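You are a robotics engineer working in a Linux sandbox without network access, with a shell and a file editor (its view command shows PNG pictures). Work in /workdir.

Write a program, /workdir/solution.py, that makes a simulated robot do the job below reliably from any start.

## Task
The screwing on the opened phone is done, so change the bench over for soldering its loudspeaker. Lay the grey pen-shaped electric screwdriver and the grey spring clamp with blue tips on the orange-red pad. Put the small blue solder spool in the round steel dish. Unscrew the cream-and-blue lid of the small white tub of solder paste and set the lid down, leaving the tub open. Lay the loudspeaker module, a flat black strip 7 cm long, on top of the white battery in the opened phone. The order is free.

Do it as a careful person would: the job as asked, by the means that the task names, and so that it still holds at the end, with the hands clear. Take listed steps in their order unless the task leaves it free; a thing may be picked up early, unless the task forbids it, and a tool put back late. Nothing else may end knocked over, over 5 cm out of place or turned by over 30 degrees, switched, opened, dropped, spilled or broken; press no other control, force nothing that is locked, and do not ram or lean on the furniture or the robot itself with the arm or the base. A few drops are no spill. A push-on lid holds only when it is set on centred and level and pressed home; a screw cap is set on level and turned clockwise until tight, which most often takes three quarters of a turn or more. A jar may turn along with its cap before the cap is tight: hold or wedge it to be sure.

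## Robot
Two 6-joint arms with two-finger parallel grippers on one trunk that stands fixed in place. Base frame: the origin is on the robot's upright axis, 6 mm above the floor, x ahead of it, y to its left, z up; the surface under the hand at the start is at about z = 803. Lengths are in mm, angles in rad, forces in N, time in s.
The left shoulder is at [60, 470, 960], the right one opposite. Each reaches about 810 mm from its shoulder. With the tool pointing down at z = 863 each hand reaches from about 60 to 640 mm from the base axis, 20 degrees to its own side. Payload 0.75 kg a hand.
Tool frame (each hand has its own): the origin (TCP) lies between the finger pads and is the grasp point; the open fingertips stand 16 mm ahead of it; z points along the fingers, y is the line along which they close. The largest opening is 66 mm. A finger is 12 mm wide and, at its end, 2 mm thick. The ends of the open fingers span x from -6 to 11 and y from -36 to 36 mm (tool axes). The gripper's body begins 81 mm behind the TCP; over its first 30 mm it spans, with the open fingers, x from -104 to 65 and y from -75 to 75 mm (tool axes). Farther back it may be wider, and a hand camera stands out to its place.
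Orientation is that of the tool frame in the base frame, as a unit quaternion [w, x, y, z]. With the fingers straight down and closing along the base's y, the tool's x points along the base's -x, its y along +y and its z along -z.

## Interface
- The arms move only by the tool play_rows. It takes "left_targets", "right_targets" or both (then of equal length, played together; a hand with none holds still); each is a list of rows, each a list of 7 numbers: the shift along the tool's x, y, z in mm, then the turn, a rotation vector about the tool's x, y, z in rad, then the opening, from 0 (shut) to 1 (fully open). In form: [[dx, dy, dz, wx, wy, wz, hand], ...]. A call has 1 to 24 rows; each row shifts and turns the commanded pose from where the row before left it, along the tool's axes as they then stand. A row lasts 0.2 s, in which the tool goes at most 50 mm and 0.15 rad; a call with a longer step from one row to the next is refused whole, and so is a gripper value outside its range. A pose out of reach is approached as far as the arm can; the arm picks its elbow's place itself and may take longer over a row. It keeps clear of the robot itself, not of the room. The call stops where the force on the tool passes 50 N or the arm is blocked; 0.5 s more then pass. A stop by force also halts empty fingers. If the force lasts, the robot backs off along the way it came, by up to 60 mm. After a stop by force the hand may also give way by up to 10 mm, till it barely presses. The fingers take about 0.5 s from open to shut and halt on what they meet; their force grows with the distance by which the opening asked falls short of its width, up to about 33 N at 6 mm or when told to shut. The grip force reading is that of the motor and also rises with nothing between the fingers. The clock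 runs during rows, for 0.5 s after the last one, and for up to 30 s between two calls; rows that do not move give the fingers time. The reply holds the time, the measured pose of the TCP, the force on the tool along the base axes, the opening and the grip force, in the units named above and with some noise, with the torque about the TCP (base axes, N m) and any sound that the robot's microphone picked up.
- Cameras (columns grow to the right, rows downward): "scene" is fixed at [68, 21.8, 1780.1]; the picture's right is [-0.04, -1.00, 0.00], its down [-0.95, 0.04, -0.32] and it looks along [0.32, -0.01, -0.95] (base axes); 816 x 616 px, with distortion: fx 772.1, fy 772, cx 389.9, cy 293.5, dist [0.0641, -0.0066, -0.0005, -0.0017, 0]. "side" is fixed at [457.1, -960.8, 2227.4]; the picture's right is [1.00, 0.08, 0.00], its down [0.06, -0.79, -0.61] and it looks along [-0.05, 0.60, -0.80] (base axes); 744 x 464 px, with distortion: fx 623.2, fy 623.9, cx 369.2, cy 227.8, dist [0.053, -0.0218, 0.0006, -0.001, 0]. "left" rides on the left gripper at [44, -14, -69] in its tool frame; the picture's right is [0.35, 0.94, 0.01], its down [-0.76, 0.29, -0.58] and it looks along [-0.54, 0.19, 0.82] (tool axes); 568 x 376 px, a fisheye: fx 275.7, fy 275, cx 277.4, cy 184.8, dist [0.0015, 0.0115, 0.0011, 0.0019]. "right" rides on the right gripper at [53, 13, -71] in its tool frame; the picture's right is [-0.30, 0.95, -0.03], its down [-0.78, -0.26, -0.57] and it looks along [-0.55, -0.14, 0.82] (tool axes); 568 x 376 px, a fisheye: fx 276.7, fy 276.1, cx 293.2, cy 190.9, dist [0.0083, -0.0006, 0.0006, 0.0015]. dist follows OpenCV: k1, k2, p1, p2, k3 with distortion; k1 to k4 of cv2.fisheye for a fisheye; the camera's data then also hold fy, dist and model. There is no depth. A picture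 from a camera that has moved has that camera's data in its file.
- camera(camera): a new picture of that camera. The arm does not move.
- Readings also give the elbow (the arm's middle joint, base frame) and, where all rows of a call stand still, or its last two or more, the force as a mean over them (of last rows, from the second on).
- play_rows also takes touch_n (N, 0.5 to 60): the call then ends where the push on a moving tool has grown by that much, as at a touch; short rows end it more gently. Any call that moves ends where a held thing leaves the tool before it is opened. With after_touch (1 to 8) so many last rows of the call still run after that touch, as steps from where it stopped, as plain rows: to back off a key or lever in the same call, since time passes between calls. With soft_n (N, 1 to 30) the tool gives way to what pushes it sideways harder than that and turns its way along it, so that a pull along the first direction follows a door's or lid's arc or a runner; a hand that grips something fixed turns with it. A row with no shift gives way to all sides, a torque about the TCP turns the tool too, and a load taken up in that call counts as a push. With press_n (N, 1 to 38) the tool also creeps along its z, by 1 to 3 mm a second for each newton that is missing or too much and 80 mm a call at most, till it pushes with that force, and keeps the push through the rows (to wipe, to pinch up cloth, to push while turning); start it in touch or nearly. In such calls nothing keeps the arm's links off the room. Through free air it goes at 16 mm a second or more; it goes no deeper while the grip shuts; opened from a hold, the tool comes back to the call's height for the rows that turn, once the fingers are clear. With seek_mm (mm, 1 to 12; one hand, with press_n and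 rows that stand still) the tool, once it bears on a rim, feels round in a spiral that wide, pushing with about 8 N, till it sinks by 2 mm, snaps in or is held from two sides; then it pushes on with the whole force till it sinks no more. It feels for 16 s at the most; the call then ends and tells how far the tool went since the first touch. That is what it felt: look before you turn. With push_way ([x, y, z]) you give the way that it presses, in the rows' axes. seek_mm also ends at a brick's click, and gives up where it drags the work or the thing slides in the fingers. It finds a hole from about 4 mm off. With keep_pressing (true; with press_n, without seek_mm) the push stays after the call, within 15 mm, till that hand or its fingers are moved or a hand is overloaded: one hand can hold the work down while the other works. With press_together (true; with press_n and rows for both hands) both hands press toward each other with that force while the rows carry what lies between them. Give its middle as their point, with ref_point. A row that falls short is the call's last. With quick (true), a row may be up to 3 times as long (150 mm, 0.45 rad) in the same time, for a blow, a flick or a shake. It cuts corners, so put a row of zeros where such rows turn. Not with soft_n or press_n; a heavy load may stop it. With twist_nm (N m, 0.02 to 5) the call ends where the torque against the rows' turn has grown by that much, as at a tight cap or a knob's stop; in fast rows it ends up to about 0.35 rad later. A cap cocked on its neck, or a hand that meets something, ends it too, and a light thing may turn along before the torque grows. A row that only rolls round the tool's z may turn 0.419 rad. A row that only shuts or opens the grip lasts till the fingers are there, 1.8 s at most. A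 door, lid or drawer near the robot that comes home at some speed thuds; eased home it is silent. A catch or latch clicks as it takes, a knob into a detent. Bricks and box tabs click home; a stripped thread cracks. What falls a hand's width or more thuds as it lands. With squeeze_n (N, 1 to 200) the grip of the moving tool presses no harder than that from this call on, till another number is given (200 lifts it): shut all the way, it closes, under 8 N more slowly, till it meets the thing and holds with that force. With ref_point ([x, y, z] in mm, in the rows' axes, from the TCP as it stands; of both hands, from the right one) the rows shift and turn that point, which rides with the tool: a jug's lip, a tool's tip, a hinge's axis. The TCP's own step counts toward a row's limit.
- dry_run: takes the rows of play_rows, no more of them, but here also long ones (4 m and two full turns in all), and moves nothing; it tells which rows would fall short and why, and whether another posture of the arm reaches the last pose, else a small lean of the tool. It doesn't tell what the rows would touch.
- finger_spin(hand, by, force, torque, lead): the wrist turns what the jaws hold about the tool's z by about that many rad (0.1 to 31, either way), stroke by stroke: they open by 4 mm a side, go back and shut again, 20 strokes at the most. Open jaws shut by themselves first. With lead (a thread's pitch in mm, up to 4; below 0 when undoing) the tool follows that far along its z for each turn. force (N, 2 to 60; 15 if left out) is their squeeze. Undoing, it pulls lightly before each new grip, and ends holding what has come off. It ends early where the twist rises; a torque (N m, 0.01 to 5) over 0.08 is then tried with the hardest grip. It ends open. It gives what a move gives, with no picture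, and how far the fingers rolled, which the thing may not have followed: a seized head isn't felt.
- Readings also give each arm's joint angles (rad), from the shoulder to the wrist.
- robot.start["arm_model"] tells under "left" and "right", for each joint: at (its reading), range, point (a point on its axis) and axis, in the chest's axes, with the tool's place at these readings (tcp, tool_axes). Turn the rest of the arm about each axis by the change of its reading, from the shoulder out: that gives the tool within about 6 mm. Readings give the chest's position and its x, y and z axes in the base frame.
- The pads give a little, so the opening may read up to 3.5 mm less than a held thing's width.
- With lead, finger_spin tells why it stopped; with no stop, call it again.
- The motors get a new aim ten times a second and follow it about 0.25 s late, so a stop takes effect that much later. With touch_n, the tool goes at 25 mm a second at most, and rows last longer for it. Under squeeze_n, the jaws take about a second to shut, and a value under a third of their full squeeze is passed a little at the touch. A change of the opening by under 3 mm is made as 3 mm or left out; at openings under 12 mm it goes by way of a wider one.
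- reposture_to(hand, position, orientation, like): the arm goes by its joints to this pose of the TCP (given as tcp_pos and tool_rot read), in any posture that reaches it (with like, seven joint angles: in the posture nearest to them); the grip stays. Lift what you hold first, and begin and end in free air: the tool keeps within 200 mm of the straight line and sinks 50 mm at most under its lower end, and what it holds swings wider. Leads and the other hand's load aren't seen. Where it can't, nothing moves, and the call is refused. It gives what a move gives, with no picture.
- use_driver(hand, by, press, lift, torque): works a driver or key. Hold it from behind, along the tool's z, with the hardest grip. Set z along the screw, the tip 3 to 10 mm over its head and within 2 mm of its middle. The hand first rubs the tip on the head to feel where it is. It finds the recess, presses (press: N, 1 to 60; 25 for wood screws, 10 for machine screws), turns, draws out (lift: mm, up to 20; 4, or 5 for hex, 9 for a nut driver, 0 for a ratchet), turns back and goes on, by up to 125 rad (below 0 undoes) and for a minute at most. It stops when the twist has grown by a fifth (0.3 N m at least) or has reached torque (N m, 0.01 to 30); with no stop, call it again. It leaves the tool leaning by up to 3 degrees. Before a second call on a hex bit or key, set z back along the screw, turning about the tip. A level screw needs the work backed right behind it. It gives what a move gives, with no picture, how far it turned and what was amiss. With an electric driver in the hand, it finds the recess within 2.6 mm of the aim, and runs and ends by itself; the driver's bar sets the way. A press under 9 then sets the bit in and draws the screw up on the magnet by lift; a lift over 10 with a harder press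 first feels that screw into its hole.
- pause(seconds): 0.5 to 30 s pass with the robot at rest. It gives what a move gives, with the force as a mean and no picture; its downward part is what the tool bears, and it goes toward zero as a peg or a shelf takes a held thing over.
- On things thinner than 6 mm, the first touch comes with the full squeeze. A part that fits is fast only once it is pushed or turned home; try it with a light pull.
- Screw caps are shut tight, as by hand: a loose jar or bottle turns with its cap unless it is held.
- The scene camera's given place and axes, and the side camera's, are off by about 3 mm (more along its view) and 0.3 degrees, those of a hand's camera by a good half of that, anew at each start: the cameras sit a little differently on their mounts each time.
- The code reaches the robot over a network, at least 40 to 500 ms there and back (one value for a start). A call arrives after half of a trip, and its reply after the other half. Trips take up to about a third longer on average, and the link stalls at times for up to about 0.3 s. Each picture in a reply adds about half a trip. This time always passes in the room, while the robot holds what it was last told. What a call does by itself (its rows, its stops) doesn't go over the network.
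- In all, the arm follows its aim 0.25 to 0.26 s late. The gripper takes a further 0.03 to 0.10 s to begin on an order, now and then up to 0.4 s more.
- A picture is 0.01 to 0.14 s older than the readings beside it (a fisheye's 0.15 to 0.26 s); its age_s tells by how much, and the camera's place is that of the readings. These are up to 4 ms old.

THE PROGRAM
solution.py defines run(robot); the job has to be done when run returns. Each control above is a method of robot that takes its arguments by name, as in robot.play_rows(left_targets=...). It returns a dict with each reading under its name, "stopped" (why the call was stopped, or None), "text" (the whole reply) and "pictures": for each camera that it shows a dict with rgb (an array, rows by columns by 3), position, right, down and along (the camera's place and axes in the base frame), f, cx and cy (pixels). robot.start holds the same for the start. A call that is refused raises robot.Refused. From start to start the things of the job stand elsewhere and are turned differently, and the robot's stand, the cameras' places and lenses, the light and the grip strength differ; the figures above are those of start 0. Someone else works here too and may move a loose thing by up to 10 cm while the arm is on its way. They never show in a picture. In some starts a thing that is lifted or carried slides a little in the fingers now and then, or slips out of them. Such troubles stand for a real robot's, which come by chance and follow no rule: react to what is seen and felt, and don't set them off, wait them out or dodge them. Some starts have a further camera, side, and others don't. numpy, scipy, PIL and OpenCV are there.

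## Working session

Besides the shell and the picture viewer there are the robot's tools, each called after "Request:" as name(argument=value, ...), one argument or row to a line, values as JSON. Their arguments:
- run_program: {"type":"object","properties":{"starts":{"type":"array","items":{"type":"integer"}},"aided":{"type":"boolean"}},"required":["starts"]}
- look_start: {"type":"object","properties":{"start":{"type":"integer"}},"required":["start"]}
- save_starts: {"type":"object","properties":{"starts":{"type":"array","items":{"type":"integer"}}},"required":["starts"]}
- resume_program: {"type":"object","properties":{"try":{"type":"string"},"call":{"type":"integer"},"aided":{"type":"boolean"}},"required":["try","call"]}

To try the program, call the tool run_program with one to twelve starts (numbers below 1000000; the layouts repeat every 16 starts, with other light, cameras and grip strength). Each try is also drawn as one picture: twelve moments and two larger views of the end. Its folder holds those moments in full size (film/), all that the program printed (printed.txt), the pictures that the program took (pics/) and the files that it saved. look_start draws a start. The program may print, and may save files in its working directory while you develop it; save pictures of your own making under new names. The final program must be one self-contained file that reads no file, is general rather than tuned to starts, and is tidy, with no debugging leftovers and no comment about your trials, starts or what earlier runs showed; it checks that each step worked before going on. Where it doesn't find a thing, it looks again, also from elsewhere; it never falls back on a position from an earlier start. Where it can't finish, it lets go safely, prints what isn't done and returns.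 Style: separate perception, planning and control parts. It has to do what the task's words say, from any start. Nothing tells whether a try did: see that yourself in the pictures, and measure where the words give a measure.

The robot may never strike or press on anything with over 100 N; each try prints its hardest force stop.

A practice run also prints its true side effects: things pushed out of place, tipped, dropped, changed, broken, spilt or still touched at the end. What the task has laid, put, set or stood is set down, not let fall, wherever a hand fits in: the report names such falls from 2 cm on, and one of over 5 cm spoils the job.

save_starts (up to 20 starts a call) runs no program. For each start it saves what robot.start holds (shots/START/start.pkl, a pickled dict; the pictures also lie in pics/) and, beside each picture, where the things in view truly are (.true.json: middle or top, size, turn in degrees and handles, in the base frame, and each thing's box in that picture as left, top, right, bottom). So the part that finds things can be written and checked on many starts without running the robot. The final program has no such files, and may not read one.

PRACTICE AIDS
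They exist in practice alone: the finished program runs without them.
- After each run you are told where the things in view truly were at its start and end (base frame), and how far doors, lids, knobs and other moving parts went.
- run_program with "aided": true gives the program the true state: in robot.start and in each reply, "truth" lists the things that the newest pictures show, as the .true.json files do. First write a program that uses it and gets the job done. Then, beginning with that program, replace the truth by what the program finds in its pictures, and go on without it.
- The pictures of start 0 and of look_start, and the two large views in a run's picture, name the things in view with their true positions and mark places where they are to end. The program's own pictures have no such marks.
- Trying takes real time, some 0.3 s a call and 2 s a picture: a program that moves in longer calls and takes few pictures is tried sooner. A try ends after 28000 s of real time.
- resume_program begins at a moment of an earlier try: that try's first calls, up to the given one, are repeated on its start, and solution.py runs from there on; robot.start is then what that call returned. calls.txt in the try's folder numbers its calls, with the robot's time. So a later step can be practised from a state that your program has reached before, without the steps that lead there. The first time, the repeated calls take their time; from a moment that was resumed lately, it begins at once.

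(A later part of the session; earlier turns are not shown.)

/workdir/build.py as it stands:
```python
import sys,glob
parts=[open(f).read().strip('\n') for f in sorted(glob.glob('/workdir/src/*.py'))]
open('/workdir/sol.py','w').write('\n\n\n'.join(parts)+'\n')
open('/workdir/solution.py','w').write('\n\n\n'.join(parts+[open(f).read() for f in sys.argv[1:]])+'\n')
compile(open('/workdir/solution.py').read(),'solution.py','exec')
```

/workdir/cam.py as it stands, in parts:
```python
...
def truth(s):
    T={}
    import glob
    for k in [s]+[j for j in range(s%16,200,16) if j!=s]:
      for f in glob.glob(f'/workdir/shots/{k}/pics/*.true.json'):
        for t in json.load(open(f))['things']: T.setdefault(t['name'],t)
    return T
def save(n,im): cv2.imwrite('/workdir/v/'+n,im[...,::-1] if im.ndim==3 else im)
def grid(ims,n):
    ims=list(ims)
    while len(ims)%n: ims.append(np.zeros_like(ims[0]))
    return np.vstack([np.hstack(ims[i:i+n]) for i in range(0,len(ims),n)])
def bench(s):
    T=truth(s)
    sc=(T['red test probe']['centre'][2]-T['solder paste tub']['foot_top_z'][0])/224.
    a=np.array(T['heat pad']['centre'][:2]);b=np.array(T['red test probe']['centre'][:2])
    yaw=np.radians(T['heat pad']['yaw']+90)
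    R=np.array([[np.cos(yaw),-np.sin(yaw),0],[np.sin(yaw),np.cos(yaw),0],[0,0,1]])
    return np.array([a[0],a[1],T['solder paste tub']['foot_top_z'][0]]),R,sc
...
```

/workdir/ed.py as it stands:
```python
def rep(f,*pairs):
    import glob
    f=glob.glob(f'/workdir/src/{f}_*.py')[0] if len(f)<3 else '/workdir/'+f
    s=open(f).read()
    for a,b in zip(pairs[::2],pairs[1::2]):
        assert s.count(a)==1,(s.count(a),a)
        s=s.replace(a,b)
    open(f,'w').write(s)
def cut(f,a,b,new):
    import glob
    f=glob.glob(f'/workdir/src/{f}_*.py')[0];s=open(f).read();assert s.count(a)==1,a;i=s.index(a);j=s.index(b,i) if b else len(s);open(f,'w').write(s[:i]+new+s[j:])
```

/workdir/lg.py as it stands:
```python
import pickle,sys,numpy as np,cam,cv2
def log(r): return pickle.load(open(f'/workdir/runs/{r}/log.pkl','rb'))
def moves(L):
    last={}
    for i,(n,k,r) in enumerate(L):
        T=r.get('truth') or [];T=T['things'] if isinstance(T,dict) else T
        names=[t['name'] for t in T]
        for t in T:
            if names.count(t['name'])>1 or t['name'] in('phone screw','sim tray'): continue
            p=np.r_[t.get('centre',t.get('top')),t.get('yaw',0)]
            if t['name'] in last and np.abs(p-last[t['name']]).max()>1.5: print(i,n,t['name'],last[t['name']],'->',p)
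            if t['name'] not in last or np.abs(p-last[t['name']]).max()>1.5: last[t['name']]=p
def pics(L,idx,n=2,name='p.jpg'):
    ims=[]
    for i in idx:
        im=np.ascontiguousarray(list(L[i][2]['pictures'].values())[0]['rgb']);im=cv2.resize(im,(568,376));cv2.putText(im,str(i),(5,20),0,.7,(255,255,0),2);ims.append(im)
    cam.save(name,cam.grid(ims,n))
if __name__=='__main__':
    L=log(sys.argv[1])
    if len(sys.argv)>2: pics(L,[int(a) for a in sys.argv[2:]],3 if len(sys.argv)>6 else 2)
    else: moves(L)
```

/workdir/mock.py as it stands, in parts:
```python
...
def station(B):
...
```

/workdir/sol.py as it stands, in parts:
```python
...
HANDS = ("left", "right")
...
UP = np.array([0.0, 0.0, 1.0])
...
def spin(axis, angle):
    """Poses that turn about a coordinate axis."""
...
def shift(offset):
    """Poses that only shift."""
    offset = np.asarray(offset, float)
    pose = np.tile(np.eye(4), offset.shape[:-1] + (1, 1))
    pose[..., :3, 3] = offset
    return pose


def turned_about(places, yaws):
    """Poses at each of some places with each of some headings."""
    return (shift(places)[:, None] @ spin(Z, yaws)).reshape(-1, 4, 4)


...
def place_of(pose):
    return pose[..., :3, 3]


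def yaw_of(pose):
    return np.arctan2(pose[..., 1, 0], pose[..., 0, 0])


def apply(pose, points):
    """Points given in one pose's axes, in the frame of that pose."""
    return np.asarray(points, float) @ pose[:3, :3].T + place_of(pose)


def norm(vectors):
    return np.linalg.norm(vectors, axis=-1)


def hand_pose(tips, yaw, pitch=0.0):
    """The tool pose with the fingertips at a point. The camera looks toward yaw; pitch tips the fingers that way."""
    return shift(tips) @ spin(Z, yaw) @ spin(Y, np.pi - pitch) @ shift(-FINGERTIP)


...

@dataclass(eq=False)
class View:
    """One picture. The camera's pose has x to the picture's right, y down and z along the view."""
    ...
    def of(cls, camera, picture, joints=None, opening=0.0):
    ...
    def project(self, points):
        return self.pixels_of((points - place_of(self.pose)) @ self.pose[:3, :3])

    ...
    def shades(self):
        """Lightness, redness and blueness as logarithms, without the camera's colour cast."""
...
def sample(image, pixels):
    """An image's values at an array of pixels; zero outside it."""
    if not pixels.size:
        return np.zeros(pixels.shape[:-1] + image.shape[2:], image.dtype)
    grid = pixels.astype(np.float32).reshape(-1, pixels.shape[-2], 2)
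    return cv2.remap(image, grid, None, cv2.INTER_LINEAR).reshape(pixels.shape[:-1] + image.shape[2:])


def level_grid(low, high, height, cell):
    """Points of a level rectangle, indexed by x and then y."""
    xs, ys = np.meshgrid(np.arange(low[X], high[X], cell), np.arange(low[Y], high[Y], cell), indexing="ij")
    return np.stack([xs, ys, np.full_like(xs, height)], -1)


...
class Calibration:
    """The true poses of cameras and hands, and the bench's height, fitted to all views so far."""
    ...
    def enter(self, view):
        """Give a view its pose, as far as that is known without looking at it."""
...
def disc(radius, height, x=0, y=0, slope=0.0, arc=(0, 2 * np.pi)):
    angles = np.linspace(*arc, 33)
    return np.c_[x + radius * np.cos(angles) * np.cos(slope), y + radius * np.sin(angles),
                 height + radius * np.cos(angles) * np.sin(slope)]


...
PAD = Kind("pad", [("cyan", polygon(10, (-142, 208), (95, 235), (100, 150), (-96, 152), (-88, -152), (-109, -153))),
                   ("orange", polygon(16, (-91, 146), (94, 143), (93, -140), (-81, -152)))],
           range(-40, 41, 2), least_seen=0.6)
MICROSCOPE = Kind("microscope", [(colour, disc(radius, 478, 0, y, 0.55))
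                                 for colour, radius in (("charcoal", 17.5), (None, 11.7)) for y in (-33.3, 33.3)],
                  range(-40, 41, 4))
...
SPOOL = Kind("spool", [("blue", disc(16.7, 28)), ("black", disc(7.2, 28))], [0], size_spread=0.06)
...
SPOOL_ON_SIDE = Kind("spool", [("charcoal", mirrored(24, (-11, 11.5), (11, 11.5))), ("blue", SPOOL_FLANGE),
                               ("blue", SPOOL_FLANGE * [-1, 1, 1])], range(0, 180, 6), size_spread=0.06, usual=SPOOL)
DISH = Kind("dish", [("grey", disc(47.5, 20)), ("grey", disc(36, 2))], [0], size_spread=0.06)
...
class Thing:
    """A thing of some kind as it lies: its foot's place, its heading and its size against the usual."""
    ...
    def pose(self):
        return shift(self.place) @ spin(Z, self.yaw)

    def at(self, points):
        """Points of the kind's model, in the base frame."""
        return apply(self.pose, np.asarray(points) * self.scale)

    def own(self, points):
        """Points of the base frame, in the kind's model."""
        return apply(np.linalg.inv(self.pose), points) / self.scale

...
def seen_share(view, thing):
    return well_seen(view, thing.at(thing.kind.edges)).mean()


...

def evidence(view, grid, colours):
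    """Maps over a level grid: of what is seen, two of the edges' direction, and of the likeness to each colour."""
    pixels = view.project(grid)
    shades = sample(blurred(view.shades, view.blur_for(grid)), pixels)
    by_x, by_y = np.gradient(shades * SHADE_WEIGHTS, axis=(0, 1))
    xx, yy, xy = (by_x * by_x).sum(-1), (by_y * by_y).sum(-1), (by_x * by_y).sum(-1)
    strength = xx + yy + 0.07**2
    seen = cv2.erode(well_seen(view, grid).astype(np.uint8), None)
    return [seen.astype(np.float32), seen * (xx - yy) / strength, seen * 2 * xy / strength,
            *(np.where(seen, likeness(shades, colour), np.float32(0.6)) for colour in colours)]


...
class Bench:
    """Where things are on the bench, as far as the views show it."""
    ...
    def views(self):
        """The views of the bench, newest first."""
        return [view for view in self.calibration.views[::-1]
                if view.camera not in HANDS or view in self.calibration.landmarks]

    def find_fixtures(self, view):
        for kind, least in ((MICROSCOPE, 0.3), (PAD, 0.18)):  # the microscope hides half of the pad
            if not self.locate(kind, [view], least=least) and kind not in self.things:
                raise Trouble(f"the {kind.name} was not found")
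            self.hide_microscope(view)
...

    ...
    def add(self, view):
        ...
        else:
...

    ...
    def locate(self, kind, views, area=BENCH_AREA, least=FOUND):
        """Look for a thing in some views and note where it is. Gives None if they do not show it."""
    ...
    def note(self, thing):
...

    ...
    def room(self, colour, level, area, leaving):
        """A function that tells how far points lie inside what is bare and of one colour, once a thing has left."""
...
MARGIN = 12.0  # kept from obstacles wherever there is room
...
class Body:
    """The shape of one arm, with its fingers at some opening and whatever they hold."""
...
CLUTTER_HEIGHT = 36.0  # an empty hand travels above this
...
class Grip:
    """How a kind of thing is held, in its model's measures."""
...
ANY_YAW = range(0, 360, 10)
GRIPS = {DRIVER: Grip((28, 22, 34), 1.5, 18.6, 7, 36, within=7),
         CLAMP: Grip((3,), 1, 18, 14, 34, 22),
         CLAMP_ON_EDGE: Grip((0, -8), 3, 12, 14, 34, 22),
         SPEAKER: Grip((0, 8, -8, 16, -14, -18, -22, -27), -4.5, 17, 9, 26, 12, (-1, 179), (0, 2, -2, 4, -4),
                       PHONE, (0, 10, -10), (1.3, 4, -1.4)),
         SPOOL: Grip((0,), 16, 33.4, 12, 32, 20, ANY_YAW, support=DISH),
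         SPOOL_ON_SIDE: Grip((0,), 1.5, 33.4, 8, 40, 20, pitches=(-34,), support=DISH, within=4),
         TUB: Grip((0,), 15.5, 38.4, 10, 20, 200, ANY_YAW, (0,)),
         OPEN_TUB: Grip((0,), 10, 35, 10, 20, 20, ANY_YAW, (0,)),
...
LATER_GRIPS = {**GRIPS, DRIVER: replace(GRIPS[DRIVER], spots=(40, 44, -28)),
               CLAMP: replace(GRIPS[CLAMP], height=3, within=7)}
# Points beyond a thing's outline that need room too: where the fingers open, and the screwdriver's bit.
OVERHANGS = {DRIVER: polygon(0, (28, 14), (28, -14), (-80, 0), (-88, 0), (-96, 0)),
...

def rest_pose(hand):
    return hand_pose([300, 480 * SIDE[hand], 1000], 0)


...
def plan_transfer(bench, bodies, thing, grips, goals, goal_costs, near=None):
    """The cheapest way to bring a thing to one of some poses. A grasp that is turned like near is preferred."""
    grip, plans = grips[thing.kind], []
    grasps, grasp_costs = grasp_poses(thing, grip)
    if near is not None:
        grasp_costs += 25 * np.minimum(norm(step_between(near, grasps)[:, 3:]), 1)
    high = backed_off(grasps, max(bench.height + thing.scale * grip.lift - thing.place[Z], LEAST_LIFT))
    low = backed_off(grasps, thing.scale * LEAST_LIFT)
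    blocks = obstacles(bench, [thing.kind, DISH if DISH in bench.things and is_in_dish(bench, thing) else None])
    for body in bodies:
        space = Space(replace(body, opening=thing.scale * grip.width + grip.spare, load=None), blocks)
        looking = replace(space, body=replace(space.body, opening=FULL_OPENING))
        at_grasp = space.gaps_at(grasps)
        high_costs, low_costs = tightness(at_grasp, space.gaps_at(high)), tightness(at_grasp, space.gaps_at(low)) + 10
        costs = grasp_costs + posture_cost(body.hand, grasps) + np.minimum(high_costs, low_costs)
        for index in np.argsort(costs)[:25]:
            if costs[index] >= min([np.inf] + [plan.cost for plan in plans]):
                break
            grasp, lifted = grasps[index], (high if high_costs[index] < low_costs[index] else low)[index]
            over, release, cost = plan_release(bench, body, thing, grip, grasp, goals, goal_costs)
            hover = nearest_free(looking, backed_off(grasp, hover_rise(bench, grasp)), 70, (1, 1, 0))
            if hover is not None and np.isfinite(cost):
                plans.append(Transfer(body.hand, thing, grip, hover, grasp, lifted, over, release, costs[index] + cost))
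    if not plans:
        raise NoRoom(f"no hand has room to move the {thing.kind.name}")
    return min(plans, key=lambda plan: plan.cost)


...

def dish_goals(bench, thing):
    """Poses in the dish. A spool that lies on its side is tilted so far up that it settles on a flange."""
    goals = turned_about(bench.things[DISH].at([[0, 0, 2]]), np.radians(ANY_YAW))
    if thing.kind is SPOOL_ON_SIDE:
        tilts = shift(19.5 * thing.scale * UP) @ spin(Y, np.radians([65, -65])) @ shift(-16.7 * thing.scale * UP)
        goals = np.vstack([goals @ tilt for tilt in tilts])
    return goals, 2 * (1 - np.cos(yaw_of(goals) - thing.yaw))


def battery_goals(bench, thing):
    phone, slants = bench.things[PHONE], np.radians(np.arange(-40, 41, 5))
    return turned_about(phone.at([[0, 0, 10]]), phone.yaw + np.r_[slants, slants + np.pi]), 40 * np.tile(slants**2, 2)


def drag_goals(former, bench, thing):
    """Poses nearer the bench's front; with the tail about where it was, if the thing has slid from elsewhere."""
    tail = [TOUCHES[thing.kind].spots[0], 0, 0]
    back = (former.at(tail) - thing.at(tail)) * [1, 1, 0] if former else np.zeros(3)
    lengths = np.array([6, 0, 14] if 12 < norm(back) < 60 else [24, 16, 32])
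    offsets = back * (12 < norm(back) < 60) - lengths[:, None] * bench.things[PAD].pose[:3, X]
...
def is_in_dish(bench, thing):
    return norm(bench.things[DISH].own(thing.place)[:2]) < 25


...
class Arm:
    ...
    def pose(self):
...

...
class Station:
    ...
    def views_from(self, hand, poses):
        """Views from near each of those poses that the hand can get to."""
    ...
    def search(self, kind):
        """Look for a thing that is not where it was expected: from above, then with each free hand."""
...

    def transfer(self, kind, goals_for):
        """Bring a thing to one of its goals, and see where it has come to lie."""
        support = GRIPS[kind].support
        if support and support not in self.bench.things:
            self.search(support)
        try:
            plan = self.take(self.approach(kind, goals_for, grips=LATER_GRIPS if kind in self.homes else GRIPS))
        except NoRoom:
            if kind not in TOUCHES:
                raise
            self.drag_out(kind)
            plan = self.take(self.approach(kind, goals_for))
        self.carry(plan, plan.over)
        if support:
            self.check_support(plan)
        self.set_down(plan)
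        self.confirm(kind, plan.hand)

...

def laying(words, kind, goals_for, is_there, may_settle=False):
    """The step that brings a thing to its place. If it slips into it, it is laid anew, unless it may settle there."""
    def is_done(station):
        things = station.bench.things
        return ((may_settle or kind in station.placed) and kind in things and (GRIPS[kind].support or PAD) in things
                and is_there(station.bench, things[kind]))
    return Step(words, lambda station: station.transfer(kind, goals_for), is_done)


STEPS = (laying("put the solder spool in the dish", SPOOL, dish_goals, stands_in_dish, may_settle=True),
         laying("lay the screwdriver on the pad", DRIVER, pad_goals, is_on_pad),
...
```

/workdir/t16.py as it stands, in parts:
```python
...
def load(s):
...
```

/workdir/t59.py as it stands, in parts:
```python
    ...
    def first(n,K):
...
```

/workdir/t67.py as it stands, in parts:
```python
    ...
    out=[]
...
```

```bash
cd /workdir && export OMP_NUM_THREADS=1 OPENBLAS_NUM_THREADS=1 && python3 - <<'E'
from ed import rep
rep('d','disc(radius, 478, 0, y, 0.55)','disc(radius, 478, 0, y, 0.72)','(None, 11.7)','(None, 12.1)')
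E
python3 build.py
cat > t68.py <<'E'
import glob,json,cv2,numpy as np,cam,sys,t65
from sol import *
np.set_printoptions(suppress=True,precision=2,linewidth=160)
def sides():
    seen={int(f.split('start')[1].split('/')[0]):f for f in sorted(glob.glob('runs/*/pics/000_side.png'))}
    for s,f in sorted(seen.items()):
        p=json.load(open(f[:-3]+'json'));p['rgb']=cv2.imread(f)[...,::-1].copy();T=cam.truth(s%16)
        yield s,View.of('side',p),T['solder paste tub']['foot_top_z'][0],T
out=[]
for s,v,h,T in (sides() if sys.argv[1]=='side' else t65.views()):
    b=Bench.__new__(Bench);b.calibration=Calibration();b.calibration.height=h;b.things={};b.last_known={};b.front=None
    P=shift(T['heat pad']['centre'])@spin(2,np.radians(T['heat pad']['yaw']+90));k=T['heat pad']['size'][0]/297
    try: b.find_fixtures(v)
    except Trouble as e: print(s,e);continue
    m,p=b.things[MICROSCOPE],b.things[PAD]
    out.append([s,m.score,norm(apply(np.linalg.inv(P),m.place)[:2]/k-[-156.6,111.4]),p.score,norm(apply(np.linalg.inv(P),p.place)[:2]),apply(np.linalg.inv(P),b.front[:3,3])[0]/k])
out=np.array(out);print(len(out),np.median(out,0));out[:,5]-=np.median(out[:,5])
for c,sg in((1,1),(2,-1),(3,1),(4,-1),(5,-1)):
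    o=out[np.argsort(sg*abs(out[:,c]))[:6]];print(c,o[:,0],o[:,c])
E
(timeout 560 python3 t68.py side > v/a.txt 2>&1 &  timeout 560 python3 t68.py scene > v/b.txt 2>&1; wait); cat v/a.txt v/b.txt
```

```text
3 the microscope was not found
4 the microscope was not found
8 the microscope was not found
9 the microscope was not found
10 the microscope was not found
14 the microscope was not found
15 the microscope was not found
16 the microscope was not found
18 the microscope was not found
19 the microscope was not found
21 the microscope was not found
23 the microscope was not found
24 the microscope was not found
25 the microscope was not found
31 the microscope was not found
32 the microscope was not found
33 the microscope was not found
35 the microscope was not found
36 the microscope was not found
38 the microscope was not found
41 the microscope was not found
42 the microscope was not found
43 the microscope was not found
45 the microscope was not found
47 the microscope was not found
48 the pad was not found
49 the microscope was not found
50 the microscope was not found
53 the microscope was not found
54 the microscope was not found
56 the microscope was not found
57 the microscope was not found
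58 the microscope was not found
59 the microscope was not found
63 the microscope was not found
65 the microscope was not found
66 the microscope was not found
67 the microscope was not found
70 the microscope was not found
72 the microscope was not found
74 the microscope was not found
76 the microscope was not found
77 the microscope was not found
79 the microscope was not found
80 the microscope was not found
82 the microscope was not found
84 the pad was not found
87 the microscope was not found
88 the microscope was not found
89 the microscope was not found
93 the microscope was not found
94 the microscope was not found
95 the microscope was not found
97 the microscope was not found
98 the microscope was not found
99 the microscope was not found
120 the microscope was not found
121 the microscope was not found
122 the microscope was not found
123 the microscope was not found
126 the microscope was not found
127 the microscope was not found
128 the microscope was not found
129 the microscope was not found
130 the microscope was not found
132 the microscope was not found
133 the microscope was not found
134 the microscope was not found
135 the microscope was not found
136 the microscope was not found
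139 the microscope was not found
140 the microscope was not found
142 the microscope was not found
146 the microscope was not found
51 [  62.      0.44  489.06    0.49    5.53 -256.03]
1 [  7.  92. 145.  73.  55.  91.] [0.3  0.32 0.32 0.33 0.33 0.33]
2 [145. 137.  71.  90.  29.  78.] [759.15 697.17 681.94 678.14 676.25 666.6 ]
3 [52. 22. 20. 61.  6. 44.] [0.19 0.19 0.2  0.21 0.22 0.23]
4 [ 52.  90.  27. 131. 147.   5.] [18.28 12.07  9.88  8.91  8.52  8.13]
5 [125.  60.  37.  85. 147. 131.] [ 29.39 -26.25 -15.81 -14.84 -13.66 -12.87]
116 the pad was not found
147 [  73.      0.76    3.57    0.52    6.11 -257.54]
1 [140. 133.  62.  28. 106.   5.] [0.51 0.55 0.61 0.61 0.61 0.61]
2 [130.  94.  29. 142.  77.  63.] [13.6  10.54  9.9   8.49  8.47  8.32]
3 [114.  17.  13. 111. 128. 119.] [0.21 0.23 0.26 0.26 0.27 0.28]
4 [130.   5.  97.  94.  68.   6.] [16.79 15.51 14.05 13.31 13.15 13.01]
5 [130.  31.  29. 142. 111. 117.] [-15.02 -10.46  10.32 -10.12  -9.67   9.61]
```

```bash
cd /workdir && export OMP_NUM_THREADS=1 OPENBLAS_NUM_THREADS=1; cat > t69.py <<'E'
import glob,json,cv2,numpy as np,cam,sys
from sol import *
np.set_printoptions(suppress=True,precision=2,linewidth=160)
out=[]
for s in sorted(int(d.split('/')[1]) for d in glob.glob('shots/*')):
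    st=cam.load(s);T=cam.truth(s%16);h=T['solder paste tub']['foot_top_z'][0]
    b=Bench.__new__(Bench);b.calibration=Calibration();b.things={};b.last_known={};b.front=None
    V=[View.of(k,st['pictures'][k],np.array(st[k+'_joint angles']),66) for k in HANDS]
    for v in V: b.calibration.enter(v)
    b.calibration.height=h
    p=b.locate(PAD,V,least=.1)
    P=shift(T['heat pad']['centre'])@spin(2,np.radians(T['heat pad']['yaw']+90))
    out.append([s,p.score,norm(apply(np.linalg.inv(P),p.place)[:2]),np.degrees(p.yaw)-T['heat pad']['yaw']-90] if p else [s,0,0,0])
print(np.array(out).T)
E
timeout 550 python3 t69.py
```

```text
Traceback (most recent call last):
  File "/workdir/t69.py", line 9, in <module>
    for v in V: b.calibration.enter(v)
                ~~~~~~~~~~~~~~~~~~~^^^
  File "/workdir/sol.py", line 478, in enter
    self.find_mount(view.camera)
    ~~~~~~~~~~~~~~~^^^^^^^^^^^^^
  File "/workdir/sol.py", line 485, in find_mount
    given = np.array([np.linalg.inv(tool_pose(hand, view.joints)) @ view.given for view in views])
                                    ~~~~~~~~~^^^^^^^^^^^^^^^^^^^
  File "/workdir/sol.py", line 134, in tool_pose
    return arm_frames(hand, joints)[2]
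           ~~~~~~~~~~^^^^^^^^^^^^^^
  File "/workdir/sol.py", line 125, in arm_frames
    waist, shoulder, elbow, twist, bend, roll = np.moveaxis(np.asarray(joints, float), -1, 0)
    ^^^^^^^^^^^^^^^^^^^^^^^^^^^^^^^^^^^^^^^^^
ValueError: too many values to unpack (expected 6)
```

```bash
cd /workdir && cat > hands.py <<'E'
import sys,glob,cv2,cam
ims=[]
for a in sys.argv[1:]:
    r,hand,lo,hi=a.split(':')
    for f in sorted(glob.glob(f'runs/{r}/pics/*_{hand}.png'))[int(lo):int(hi)]:
        c=cv2.imread(f)[...,::-1].copy();c=cv2.resize(c,(500,331));cv2.putText(c,r.split('start')[1]+' '+f.split('/')[-1][:3],(5,20),0,.7,(255,255,0),2);ims.append(c)
cam.save('p.jpg',cam.grid(ims,3))
E
python3 hands.py 045_start125:left:6:8 046_start138:left:6:8 046_start147:left:6:8
```

```text
(no output)
```

View /workdir/v/p.jpg

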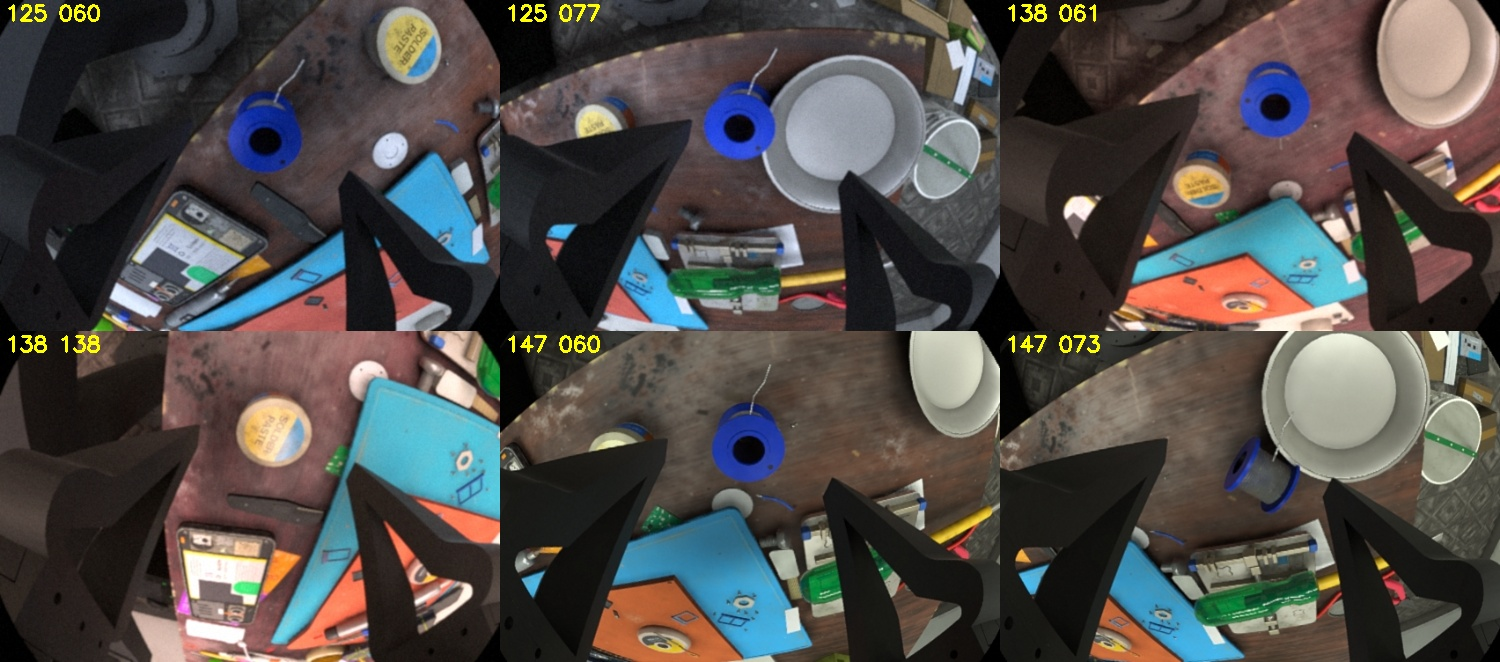

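```bash
cd /workdir && export OMP_NUM_THREADS=1 OPENBLAS_NUM_THREADS=1; sed -i "s/np.array(st\[k+'_joint angles'\])/np.delete(st[k+'_joint angles'],2)/" t69.py; grep -n "joint angles" src/*.py; python3 - <<'E'
import lg,numpy as np
for r in ('044_start32','044_start41'):
    L=lg.log(r);last=None;print(r)
    for i,(n,k,rep) in enumerate(L):
        T=rep.get('truth') or [];T=T['things'] if isinstance(T,dict) else T
        for t in T:
            if t['name']=='solder spool':
                d={a:b for a,b in t.items() if a not in('name','box','boxes','pixel','seen_in')}
                key=(t.get('centre'),t.get('yaw'))
                if last is None or np.abs(np.r_[key]-np.r_[last]).max()>2: print(i,n,str(d)[:260]);last=key
E
```

```text
src/c_calibration.py:133:    """By how much the true joint angles differ from the read ones."""
src/g_control.py:65:        pose = tool_pose(self.hand, np.delete(self.read("joint angles"), 2))
src/g_control.py:109:        """Run through true joint angles, leading each joint by as much as it will trail."""
044_start32
0 start {'centre': [339.0, 233.0, 816.0], 'size': [33.0, 55.0, 27.0], 'yaw': -147.0, 'tilt': 0, 'foot_top_z': [803.0, 830.0]}
48 play_rows {'centre': [338.0, 233.0, 846.0], 'size': [33.0, 55.0, 27.0], 'yaw': -147.0, 'tilt': 0, 'foot_top_z': [832.0, 860.0]}
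49 play_rows {'centre': [340.0, 263.0, 843.0], 'size': [33.0, 55.0, 27.0], 'yaw': -143.0, 'tilt': 1, 'foot_top_z': [829.0, 857.0]}
50 play_rows {'centre': [338.0, 226.0, 814.0], 'size': [33.0, 55.0, 27.0], 'yaw': 151.0, 'tilt': 89, 'foot_top_z': [785.0, 842.0]}
70 play_rows {'centre': [341.0, 227.0, 813.0], 'size': [33.0, 55.0, 27.0], 'yaw': 152.0, 'tilt': 89, 'foot_top_z': [785.0, 842.0]}
73 play_rows {'centre': [326.0, 210.0, 846.0], 'size': [33.0, 55.0, 27.0], 'yaw': 156.0, 'tilt': 89, 'foot_top_z': [817.0, 875.0]}
74 play_rows {'centre': [328.0, 208.0, 850.0], 'size': [33.0, 55.0, 27.0], 'yaw': 157.0, 'tilt': 89, 'foot_top_z': [821.0, 879.0]}
75 play_rows {'centre': [340.0, 244.0, 851.0], 'size': [33.0, 55.0, 27.0], 'yaw': 168.0, 'tilt': 85, 'foot_top_z': [821.0, 881.0]}
76 play_rows {'centre': [353.0, 327.0, 842.0], 'size': [33.0, 55.0, 27.0], 'yaw': -103.0, 'tilt': 24, 'foot_top_z': [817.0, 868.0]}
79 play_rows {'centre': [356.0, 326.0, 823.0], 'size': [33.0, 55.0, 27.0], 'yaw': -103.0, 'tilt': 23, 'foot_top_z': [798.0, 848.0]}
80 play_rows {'centre': [352.0, 330.0, 821.0], 'size': [33.0, 55.0, 27.0], 'yaw': -94.0, 'tilt': 5, 'foot_top_z': [805.0, 837.0]}
81 play_rows {'centre': [348.0, 331.0, 821.0], 'size': [33.0, 55.0, 27.0], 'yaw': -96.0, 'tilt': 0, 'foot_top_z': [807.0, 834.0]}
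044_start41
0 start {'centre': [344.0, 109.0, 741.0], 'size': [32.0, 54.0, 27.0], 'yaw': 122.0, 'tilt': 0, 'foot_top_z': [728.0, 755.0]}
48 play_rows {'centre': [345.0, 109.0, 770.0], 'size': [32.0, 54.0, 27.0], 'yaw': 121.0, 'tilt': 0, 'foot_top_z': [756.0, 783.0]}
49 play_rows {'centre': [334.0, 186.0, 768.0], 'size': [32.0, 54.0, 27.0], 'yaw': 129.0, 'tilt': 0, 'foot_top_z': [754.0, 781.0]}
50 play_rows {'centre': [307.0, 208.0, 739.0], 'size': [32.0, 54.0, 27.0], 'yaw': 68.0, 'tilt': 89, 'foot_top_z': [711.0, 766.0]}
64 play_rows {'centre': [301.0, 216.0, 738.0], 'size': [32.0, 54.0, 27.0], 'yaw': 61.0, 'tilt': 89, 'foot_top_z': [711.0, 766.0]}
65 play_rows {'centre': [297.0, 218.0, 738.0], 'size': [32.0, 54.0, 27.0], 'yaw': 49.0, 'tilt': 89, 'foot_top_z': [709.0, 766.0]}
66 play_rows {'centre': [307.0, 213.0, 752.0], 'size': [32.0, 54.0, 27.0], 'yaw': 49.0, 'tilt': 89, 'foot_top_z': [723.0, 781.0]}
67 play_rows {'centre': [310.0, 227.0, 754.0], 'size': [32.0, 54.0, 27.0], 'yaw': 50.0, 'tilt': 98, 'foot_top_z': [722.0, 787.0]}
68 play_rows {'centre': [352.0, 291.0, 760.0], 'size': [32.0, 54.0, 27.0], 'yaw': 53.0, 'tilt': 148, 'foot_top_z': [732.0, 788.0]}
71 play_rows {'centre': [326.0, 277.0, 745.0], 'size': [32.0, 54.0, 27.0], 'yaw': 18.0, 'tilt': 180, 'foot_top_z': [732.0, 759.0]}
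86 play_rows {'centre': [330.0, 274.0, 774.0], 'size': [32.0, 54.0, 27.0], 'yaw': 18.0, 'tilt': 179, 'foot_top_z': [760.0, 788.0]}
87 play_rows {'centre': [349.0, 285.0, 773.0], 'size': [32.0, 54.0, 27.0], 'yaw': 18.0, 'tilt': 179, 'foot_top_z': [759.0, 787.0]}
91 play_rows {'centre': [334.0, 275.0, 776.0], 'size': [32.0, 54.0, 27.0], 'yaw': 18.0, 'tilt': 179, 'foot_top_z': [762.0, 789.0]}
93 play_rows {'centre': [327.0, 276.0, 745.0], 'size': [32.0, 54.0, 27.0], 'yaw': 19.0, 'tilt': 180, 'foot_top_z': [732.0, 759.0]}
```

```bash
cd /workdir && export OMP_NUM_THREADS=1 OPENBLAS_NUM_THREADS=1; (timeout 500 python3 t69.py > v/a.txt 2>&1 &) ; python3 - <<'E'
import lg,numpy as np,cv2,cam,glob
def crop(im,t):
    a=im.astype(int);m=((a[...,2]>1.9*a[...,0])&(a[...,2]>1.7*a[...,1])&(a[...,2]>45)).astype(np.uint8)
    m=cv2.dilate(cv2.morphologyEx(m,cv2.MORPH_OPEN,np.ones((3,3))),np.ones((35,35)));n,l,st,c=cv2.connectedComponentsWithStats(m)
    if n<2: return
    x,y=c[1+st[1:,4].argmax()].astype(int)
    o=cv2.resize(np.pad(im,((70,70),(70,70),(0,0)))[y:y+140,x:x+140],(300,300),interpolation=cv2.INTER_CUBIC);o=(255*(o/255)**.7).astype(np.uint8);cv2.putText(o,t,(5,20),0,.6,(255,255,0),2);ims.append(o)
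ims=[]
for r,idx in (('044_start41',(43,57,60,78,81)),('044_start32',(66,84)),('044_start57',(58,62))):
    L=lg.log(r)
    for i in idx:
        while L[i][0]!='camera': i+=1
        crop(np.array(list(L[i][2]['pictures'].values())[0]['rgb']),f'{r[-2:]} {i}')
crop(cv2.imread('runs/046_start147/pics/073_left.png')[...,::-1].copy(),'147')
cam.save('p.jpg',cam.grid(ims,5))
E
```

```text
(no output)
```

View /workdir/v/p.jpg

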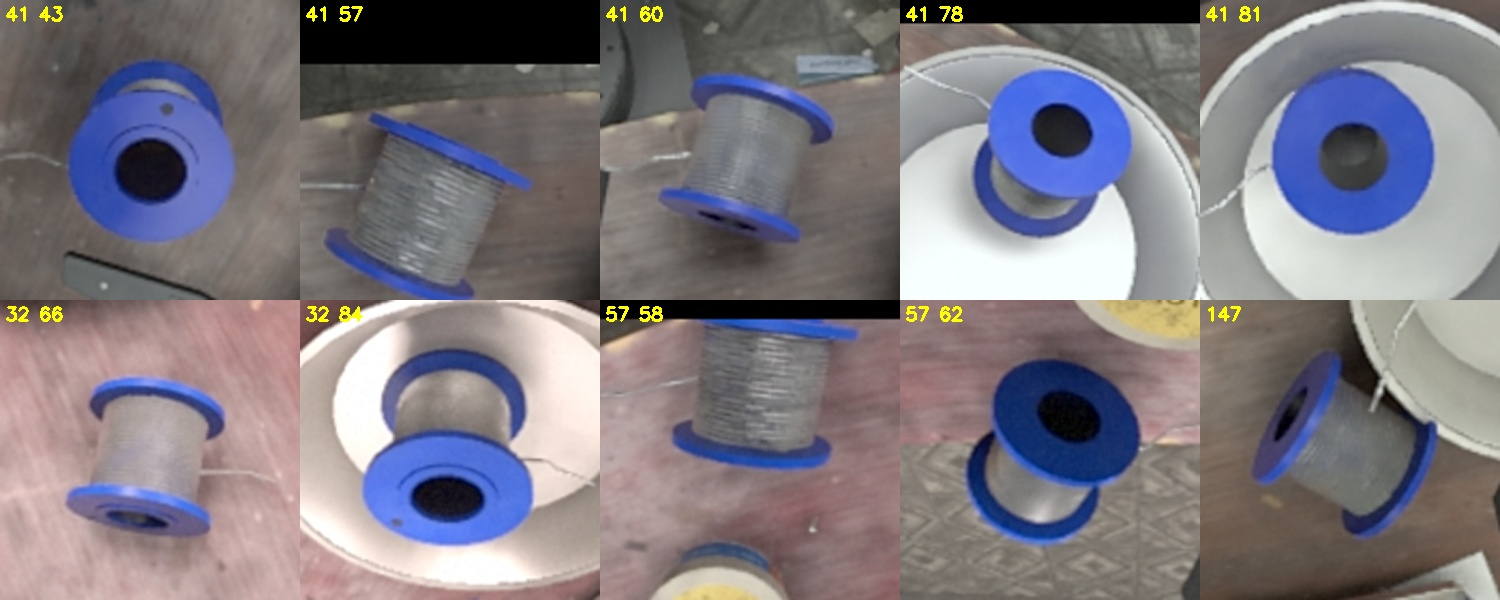

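```bash
cd /workdir && export OMP_NUM_THREADS=1 OPENBLAS_NUM_THREADS=1 && cat v/a.txt; sed -n 1,12p t16.py | cut -c1-200; ls v/bench*.pkl | tr '\n' ' '; cat > t70.py <<'E'
import numpy as np,t16,glob,re
from sol import *
for s in (1,2,5,7,9,12,14,15):
    b=t16.load(s);b=b[0] if isinstance(b,tuple) else b
    row=[]
    for yaw in range(-180,180,30):
        sp=Thing(SPOOL_ON_SIDE,b.things[DISH].at([0,0,2]),np.radians(yaw),b.scale);b.note(sp)
        g,c=dish_goals(b,sp);k=g[:,2,0]>0
        try: row.append(int(plan_transfer(b,[Body('left',66)],sp,GRIPS,g[k],c[k]).cost))
        except NoRoom: row.append(-1)
    print(s,row)
E
grep -n "class Body" -A6 src/e_space.py; timeout 500 python3 t70.py
```

```text
from t11 import *
cv2.setNumThreads(1)
def bench_of(s):
    V=views(s);H=[v for v in V if v.camera in HANDS]
    B=Bench(Calibration(),[v for v in V if v.camera=='scene'][1],H[:2])
    for v in H[2:]: B.add(v)
    v=[v for v in V if v.camera=='scene'][1];v.valid[:]=1;B.find_fixtures(v);o=''
    for k,n in((PHONE,'phone battery'),(DISH,'parts dish'),(SPOOL,'solder spool'),(TUB,'solder paste tub'),(DRIVER,'electric screwdriver'),(CLAMP,'spring clamp'),(SPEAKER,'loudspeaker module')):
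        t0=time.time();t=B.locate(k,B.views[-1:]+B.views[:-1],least=.4);T=cam.truth(s)[n]
        o+=f" {k.name[:5]} {t.score:.2f} {norm((t.place-T.get('centre',T.get('top')))[:2]):.0f} {time.time()-t0:.0f}s" if t else f' {k.name} NONE'
    p=B.things[MICROSCOPE].at([20,-9,0])-cam.truth(s)['red test probe']['centre']
    print(s,o,p[:2])
v/bench1.pkl v/bench10.pkl v/bench12.pkl v/bench14.pkl v/bench15.pkl v/bench2.pkl v/bench3.pkl v/bench4.pkl v/bench5.pkl v/bench7.pkl v/bench8.pkl v/bench9.pkl 53:class Body:
54-    """The shape of one arm, with its fingers at some opening and whatever they hold."""
55-    hand: str
56-    camera: np.ndarray
57-    opening: float = FULL_OPENING
58-    load: np.ndarray = None
59-Traceback (most recent call last):
  File "/workdir/t70.py", line 7, in <module>
    sp=Thing(SPOOL_ON_SIDE,b.things[DISH].at([0,0,2]),np.radians(yaw),b.scale);b.note(sp)
                                                                               ~~~~~~^^^^
  File "/workdir/sol.py", line 996, in note
    self.things[thing.kind.usual] = self.last_known[thing.kind.usual] = thing
                                    ^^^^^^^^^^^^^^^
AttributeError: 'Bench' object has no attribute 'last_known'
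```

```bash
cd /workdir && export OMP_NUM_THREADS=1 OPENBLAS_NUM_THREADS=1 && sed -i "s/^    row=\[\]/    row=[];b.last_known={}/; s/Body('left',66)/Body('left',np.array([44.,-14,-69]))/" t70.py; grep -n "Body(" src/*.py; timeout 500 python3 t70.py; cat v/a.txt; grep -n "def hand_pose" -A10 src/a_geometry.py
```

```text
src/g_control.py:83:        return Body(self.hand, self.camera, self.width, self.load)
1 [-1, -1, 29, 28, 28, 28, 28, 28, 29, 29, 30, -1]
2 [-1, -1, 117, 29, 29, 29, 29, 29, 29, 30, 119, -1]
5 [30, 29, 28, 27, 27, 27, 26, 27, 28, 29, 30, -1]
7 [-1, -1, 129, 30, 30, 31, 31, 30, 30, 30, 129, -1]
9 [-1, -1, 29, 29, 29, 29, 29, 29, 29, 30, 30, -1]
12 [30, 29, 28, 27, 26, 26, 26, 27, 28, 29, 30, -1]
14 [-1, -1, 37, 29, 29, 30, 29, 29, 29, 30, 37, -1]
15 [-1, -1, -1, 29, 29, 30, 31, 31, 30, 30, -1, -1]
110:def hand_pose(tips, yaw, pitch=0.0):
111-    """The tool pose with the fingertips at a point. The camera looks toward yaw; pitch tips the fingers that way."""
112-    return shift(tips) @ spin(Z, yaw) @ spin(Y, np.pi - pitch) @ shift(-FINGERTIP)
113-
114-
115-def tips_of(pose):
116-    return place_of(pose @ shift(FINGERTIP))
117-
118-
119-def shoulder_of(hand):
120-    return np.array([60.0, 470.0 * SIDE[hand], 960.0])
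```

```bash
cd /workdir && export OMP_NUM_THREADS=1 OPENBLAS_NUM_THREADS=1 && python3 - <<'E'
from ed import rep
rep('d','''def evidence(view, grid, colours):''','''def top_of(view, spool):
    """The way that a lying spool's top points, from a view of one flange: only the top one has a small grey spot."""
    end = np.sign(spool.own(place_of(view.pose))[X])
    face = spool.at(np.roll(level_grid((-22, -5), (22, 39), 14 * end, 0.5), 1, -1))
    blueness = sample(view.shades[..., 2], view.project(face))
    all_round = cv2.erode(blueness, cv2.circle(np.zeros((11, 11), np.uint8), (5, 5), 5, 1), borderValue=0)
    has_spot = np.any((all_round > 0.3) & (blueness < all_round - 0.14))
    return spool.pose[:3, X] * (end if has_spot else -end)


def evidence(view, grid, colours):''')
rep('f','''         SPOOL_ON_SIDE: Grip((0,), 1.5, 33.4, 8, 40, 20, pitches=(-34,), support=DISH, within=4),
''','''         SPOOL_ON_SIDE: Grip((0,), 12, 28, 14, 32, 20, (90, 270), support=DISH, sways=(0, 5, -5), within=5),
''','''# Points beyond a thing's outline''','''RIGHTING_GRIPS = {**GRIPS, SPOOL_ON_SIDE: Grip((0,), 1.5, 33.4, 14, 40, 20, pitches=(-34,), support=DISH, within=4)}
# Points beyond a thing's outline''',
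'''def rest_pose(hand):''','''def flange_poses(spool):
    """Poses from which a hand's camera looks aslant at one end of a lying spool; the less twisted first."""
    yaws = sorted((0, np.pi), key=lambda yaw: -np.cos(spool.yaw + yaw))
    return [spool.pose @ spin(Z, yaw) @ hand_pose([-85, 0, CLUTTER_HEIGHT + 2 * MARGIN], 0) for yaw in yaws]


def rest_pose(hand):''',
'''def dish_goals(bench, thing):
    """Poses in the dish. A spool that lies on its side is tilted so far up that it settles on a flange."""
    goals = turned_about(bench.things[DISH].at([[0, 0, 2]]), np.radians(ANY_YAW))
    if thing.kind is SPOOL_ON_SIDE:
        tilts = shift(19.5 * thing.scale * UP) @ spin(Y, np.radians([65, -65])) @ shift(-16.7 * thing.scale * UP)
        goals = np.vstack([goals @ tilt for tilt in tilts])
    return goals, 2 * (1 - np.cos(yaw_of(goals) - thing.yaw))
''','''def dish_goals(bench, thing):
    goals = turned_about(bench.things[DISH].at([[0, 0, 2]]), np.radians(ANY_YAW))
    return goals, 2 * (1 - np.cos(yaw_of(goals) - thing.yaw))


def righting_goals(top, bench, spool):
    """Poses in the dish in which a lying spool's top is tilted so far up that the spool settles on its foot."""
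    goals, costs = dish_goals(bench, spool)
    if spool.kind is SPOOL_ON_SIDE:
        tilt = spin(Y, np.radians(-65) * np.sign(spool.pose[:3, X] @ top))
        goals = goals @ shift(19.5 * spool.scale * UP) @ tilt @ shift(-16.7 * spool.scale * UP)
    return goals, costs


def rightable_goals(top, bench, spool):
    """Poses in the dish from which a lying spool can be righted: with its top away from the robot."""
    goals, _ = dish_goals(bench, spool)
    return goals, 40 * (1 - goals[:, X, X] * np.sign(spool.pose[:3, X] @ top))
''','''own(thing.place)[:2]) < 25''','''own(thing.place)[:2]) < 36''')
rep('h','''    def transfer(self, kind, goals_for):''','''    def transfer(self, kind, goals_for, later_grips=LATER_GRIPS):''','grips=LATER_GRIPS if kind in self.homes','grips=later_grips if kind in self.homes')
rep('i','''@dataclass
class Step:''','''def stand_spool_up(station, spool):
    """Right a fallen spool in the dish. Without room for that, lay it there so that the next attempt has room."""
    view = next(station.views_from("left", flange_poses(spool)), None)
    top = top_of(view, spool) if view else spool.pose[:3, X]
    if view:
        with suppress(NoRoom):
            return station.transfer(SPOOL, partial(righting_goals, top), RIGHTING_GRIPS)
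    station.transfer(SPOOL, partial(rightable_goals, top))


def put_spool(station):
    """Stand the spool in the dish, unless it has slipped into it and stands there already."""
    fallen = station.search(SPOOL) if SPOOL in station.homes else None
    if fallen and fallen.kind is SPOOL_ON_SIDE:
        stand_spool_up(station, fallen)
    elif fallen and is_in_dish(station.bench, fallen):
        station.placed.add(SPOOL)
    else:
        station.transfer(SPOOL, dish_goals)


@dataclass
class Step:''','''def laying(words, kind, goals_for, is_there, may_settle=False):
    """The step that brings a thing to its place. If it slips into it, it is laid anew, unless it may settle there."""
    def is_done(station):
        things = station.bench.things
        return ((may_settle or kind in station.placed) and kind in things and (GRIPS[kind].support or PAD) in things
                and is_there(station.bench, things[kind]))
    return Step(words, lambda station: station.transfer(kind, goals_for), is_done)


STEPS = (laying("put the solder spool in the dish", SPOOL, dish_goals, stands_in_dish, may_settle=True),''','''def is_in_place(kind, is_there, station):
    things = station.bench.things
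    return (kind in station.placed and {kind, GRIPS[kind].support or PAD} <= {*things}
            and is_there(station.bench, things[kind]))


def laying(words, kind, goals_for, is_there):
    """The step that brings a thing to its place. If it slips into it, it is laid anew."""
    return Step(words, lambda station: station.transfer(kind, goals_for), partial(is_in_place, kind, is_there))


STEPS = (Step("put the solder spool in the dish", put_spool, partial(is_in_place, SPOOL, stands_in_dish)),''')
rep('f','''    return norm(bench.things[DISH].own(thing.place)[:2]) < 36''','''    return DISH in bench.things and norm(bench.things[DISH].own(thing.place)[:2]) < 36''','DISH if DISH in bench.things and is_in_dish(bench, thing) else None','DISH if is_in_dish(bench, thing) else None')
E
python3 build.py; cat exp4.py; cat > t71.py <<'E'
import pickle,numpy as np,sol,sys,cv2,__main__
from sol import *
import t16
out=[]
for s in (1,2,3,4,5,7,8,9,10,12,14,15):
    b=t16.load(s);b=b[0] if isinstance(b,tuple) else b;sp=b.things[SPOOL] if SPOOL in b.things else None
    for v in b.views:
        if v.camera in HANDS and seen_share(v,sp)>.99:
            face=sp.at(level_grid((-22,-22),(22,22),28,.5));bl=sample(v.shades[...,2],v.project(face))
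            ar=cv2.erode(bl,cv2.circle(np.zeros((11,11),np.uint8),(5,5),5,1),borderValue=0);d=v.pose[:3,3]-sp.at(28*UP)
            out.append([norm(d),np.degrees(np.arccos(d[2]/norm(d))),np.where(ar>.3,ar-bl,0).max()])
out=np.array(sorted(out));np.set_printoptions(suppress=True,precision=2,linewidth=200);print(out[:20].T)
E
python3 t71.py; timeout 400 python3 t69.py
```

```text
# each kind is let fall once in its first carry
_cr=Station.carry;DROP=[SPOOL];STEPS=STEPS[:1];ROUNDS=1
_lp=Link.play;FALL=[]
def cr(S,plan,goal):
    if plan.thing.kind in DROP:
        DROP.remove(plan.thing.kind);a=S.arms[plan.hand];FR=np.random.default_rng(int(abs(plan.thing.place[1]))//3).uniform(.1,.85)
        sp=S.space(plan.hand,plan.thing.scale*plan.grip.lift-MARGIN-3,[plan.thing.kind])
        try: r=find_route(replace(sp,bounds=carrying_bounds(S.bench,plan)),a.pose,goal)
        except NoWay: r=find_route(sp,a.pose,goal)
        ps=[a.pose,*r];way=np.vstack([straight_way(a.hand,x,y,8,.085)[1:] for x,y in zip(ps,ps[1:])]);n=min(max(1,int(len(way)*FR)),len(way)-1)
        a.follow(way[:n]);a.order=(a.width+6)/66;a.follow(np.vstack([way[n-1:n]]*2+[way[n:n+1]]));a.go([shift(12*UP)@a.pose],8);a.open_to(0);P('DROPPED',plan.thing.kind.name,FR,n,len(way))
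        raise Trouble('dropped')
    return _cr(S,plan,goal)
Station.carry=cr
[[125.56 128.65 129.29 137.64 139.5  140.13 140.92 143.22 145.4  150.02 151.22 152.71 154.9  156.35 160.82 161.06 194.21 194.27 197.72 200.37]
 [ 42.97  42.37  41.14  46.35  13.56  40.93  48.13  50.09  39.9   22.91  14.46  23.93  30.08  26.21  41.05  29.25  47.34  32.72  34.14  35.44]
 [  0.31   0.31   0.25   0.1    0.28   0.36   0.24   0.36   0.27   0.33   0.18   0.17   0.15   0.3    0.08   0.07   0.09   0.09   0.03   0.12]]
[[  0.     1.     2.     3.     4.     5.     6.     7.     8.     9.    10.    11.    12.    13.    14.    15.    16.    17.    18.    19.   100.   101.
  102.   103.   104.   105.   106.   107.   108.   109.   110.   111.   112.   113.   114.   115.   116.   117.   118.   119.  ]
 [  0.55   0.55   0.56   0.45   0.45   0.37   0.42   0.57   0.46   0.56   0.39   0.55   0.42   0.47   0.35   0.55   0.51   0.53   0.42   0.36   0.34   0.48
    0.43   0.31   0.47   0.46   0.47   0.53   0.47   0.36   0.54   0.42   0.52   0.57   0.6    0.41   0.42   0.45   0.43   0.53]
 [ 16.28  15.69  12.02  23.67  21.26  12.72  23.79  11.28  16.92  18.29  27.64  10.56   3.35  18.52  21.32  18.57  18.1   20.5   20.04  19.39  30.39   5.35
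   49.73   7.88  19.8   12.98  24.52   8.75  22.84  19.46  13.22  27.57  19.62  17.25  15.45  21.68  17.05   5.2   35.01   8.7 ]
 [  2.09  -1.68   0.69   4.09   0.24  -1.04  -4.53  -0.71  -2.94  -2.53   0.39  -0.69  -0.53   4.36  -4.94   0.     2.21   0.03   3.69   3.37  -0.1   -0.04
    7.12  -1.2   -2.59  -1.82   0.26  -0.35  -1.35   4.78  -1.77  -0.84   2.2   -1.47   1.36   2.78   0.14  -0.3    7.37  -0.55]]
```

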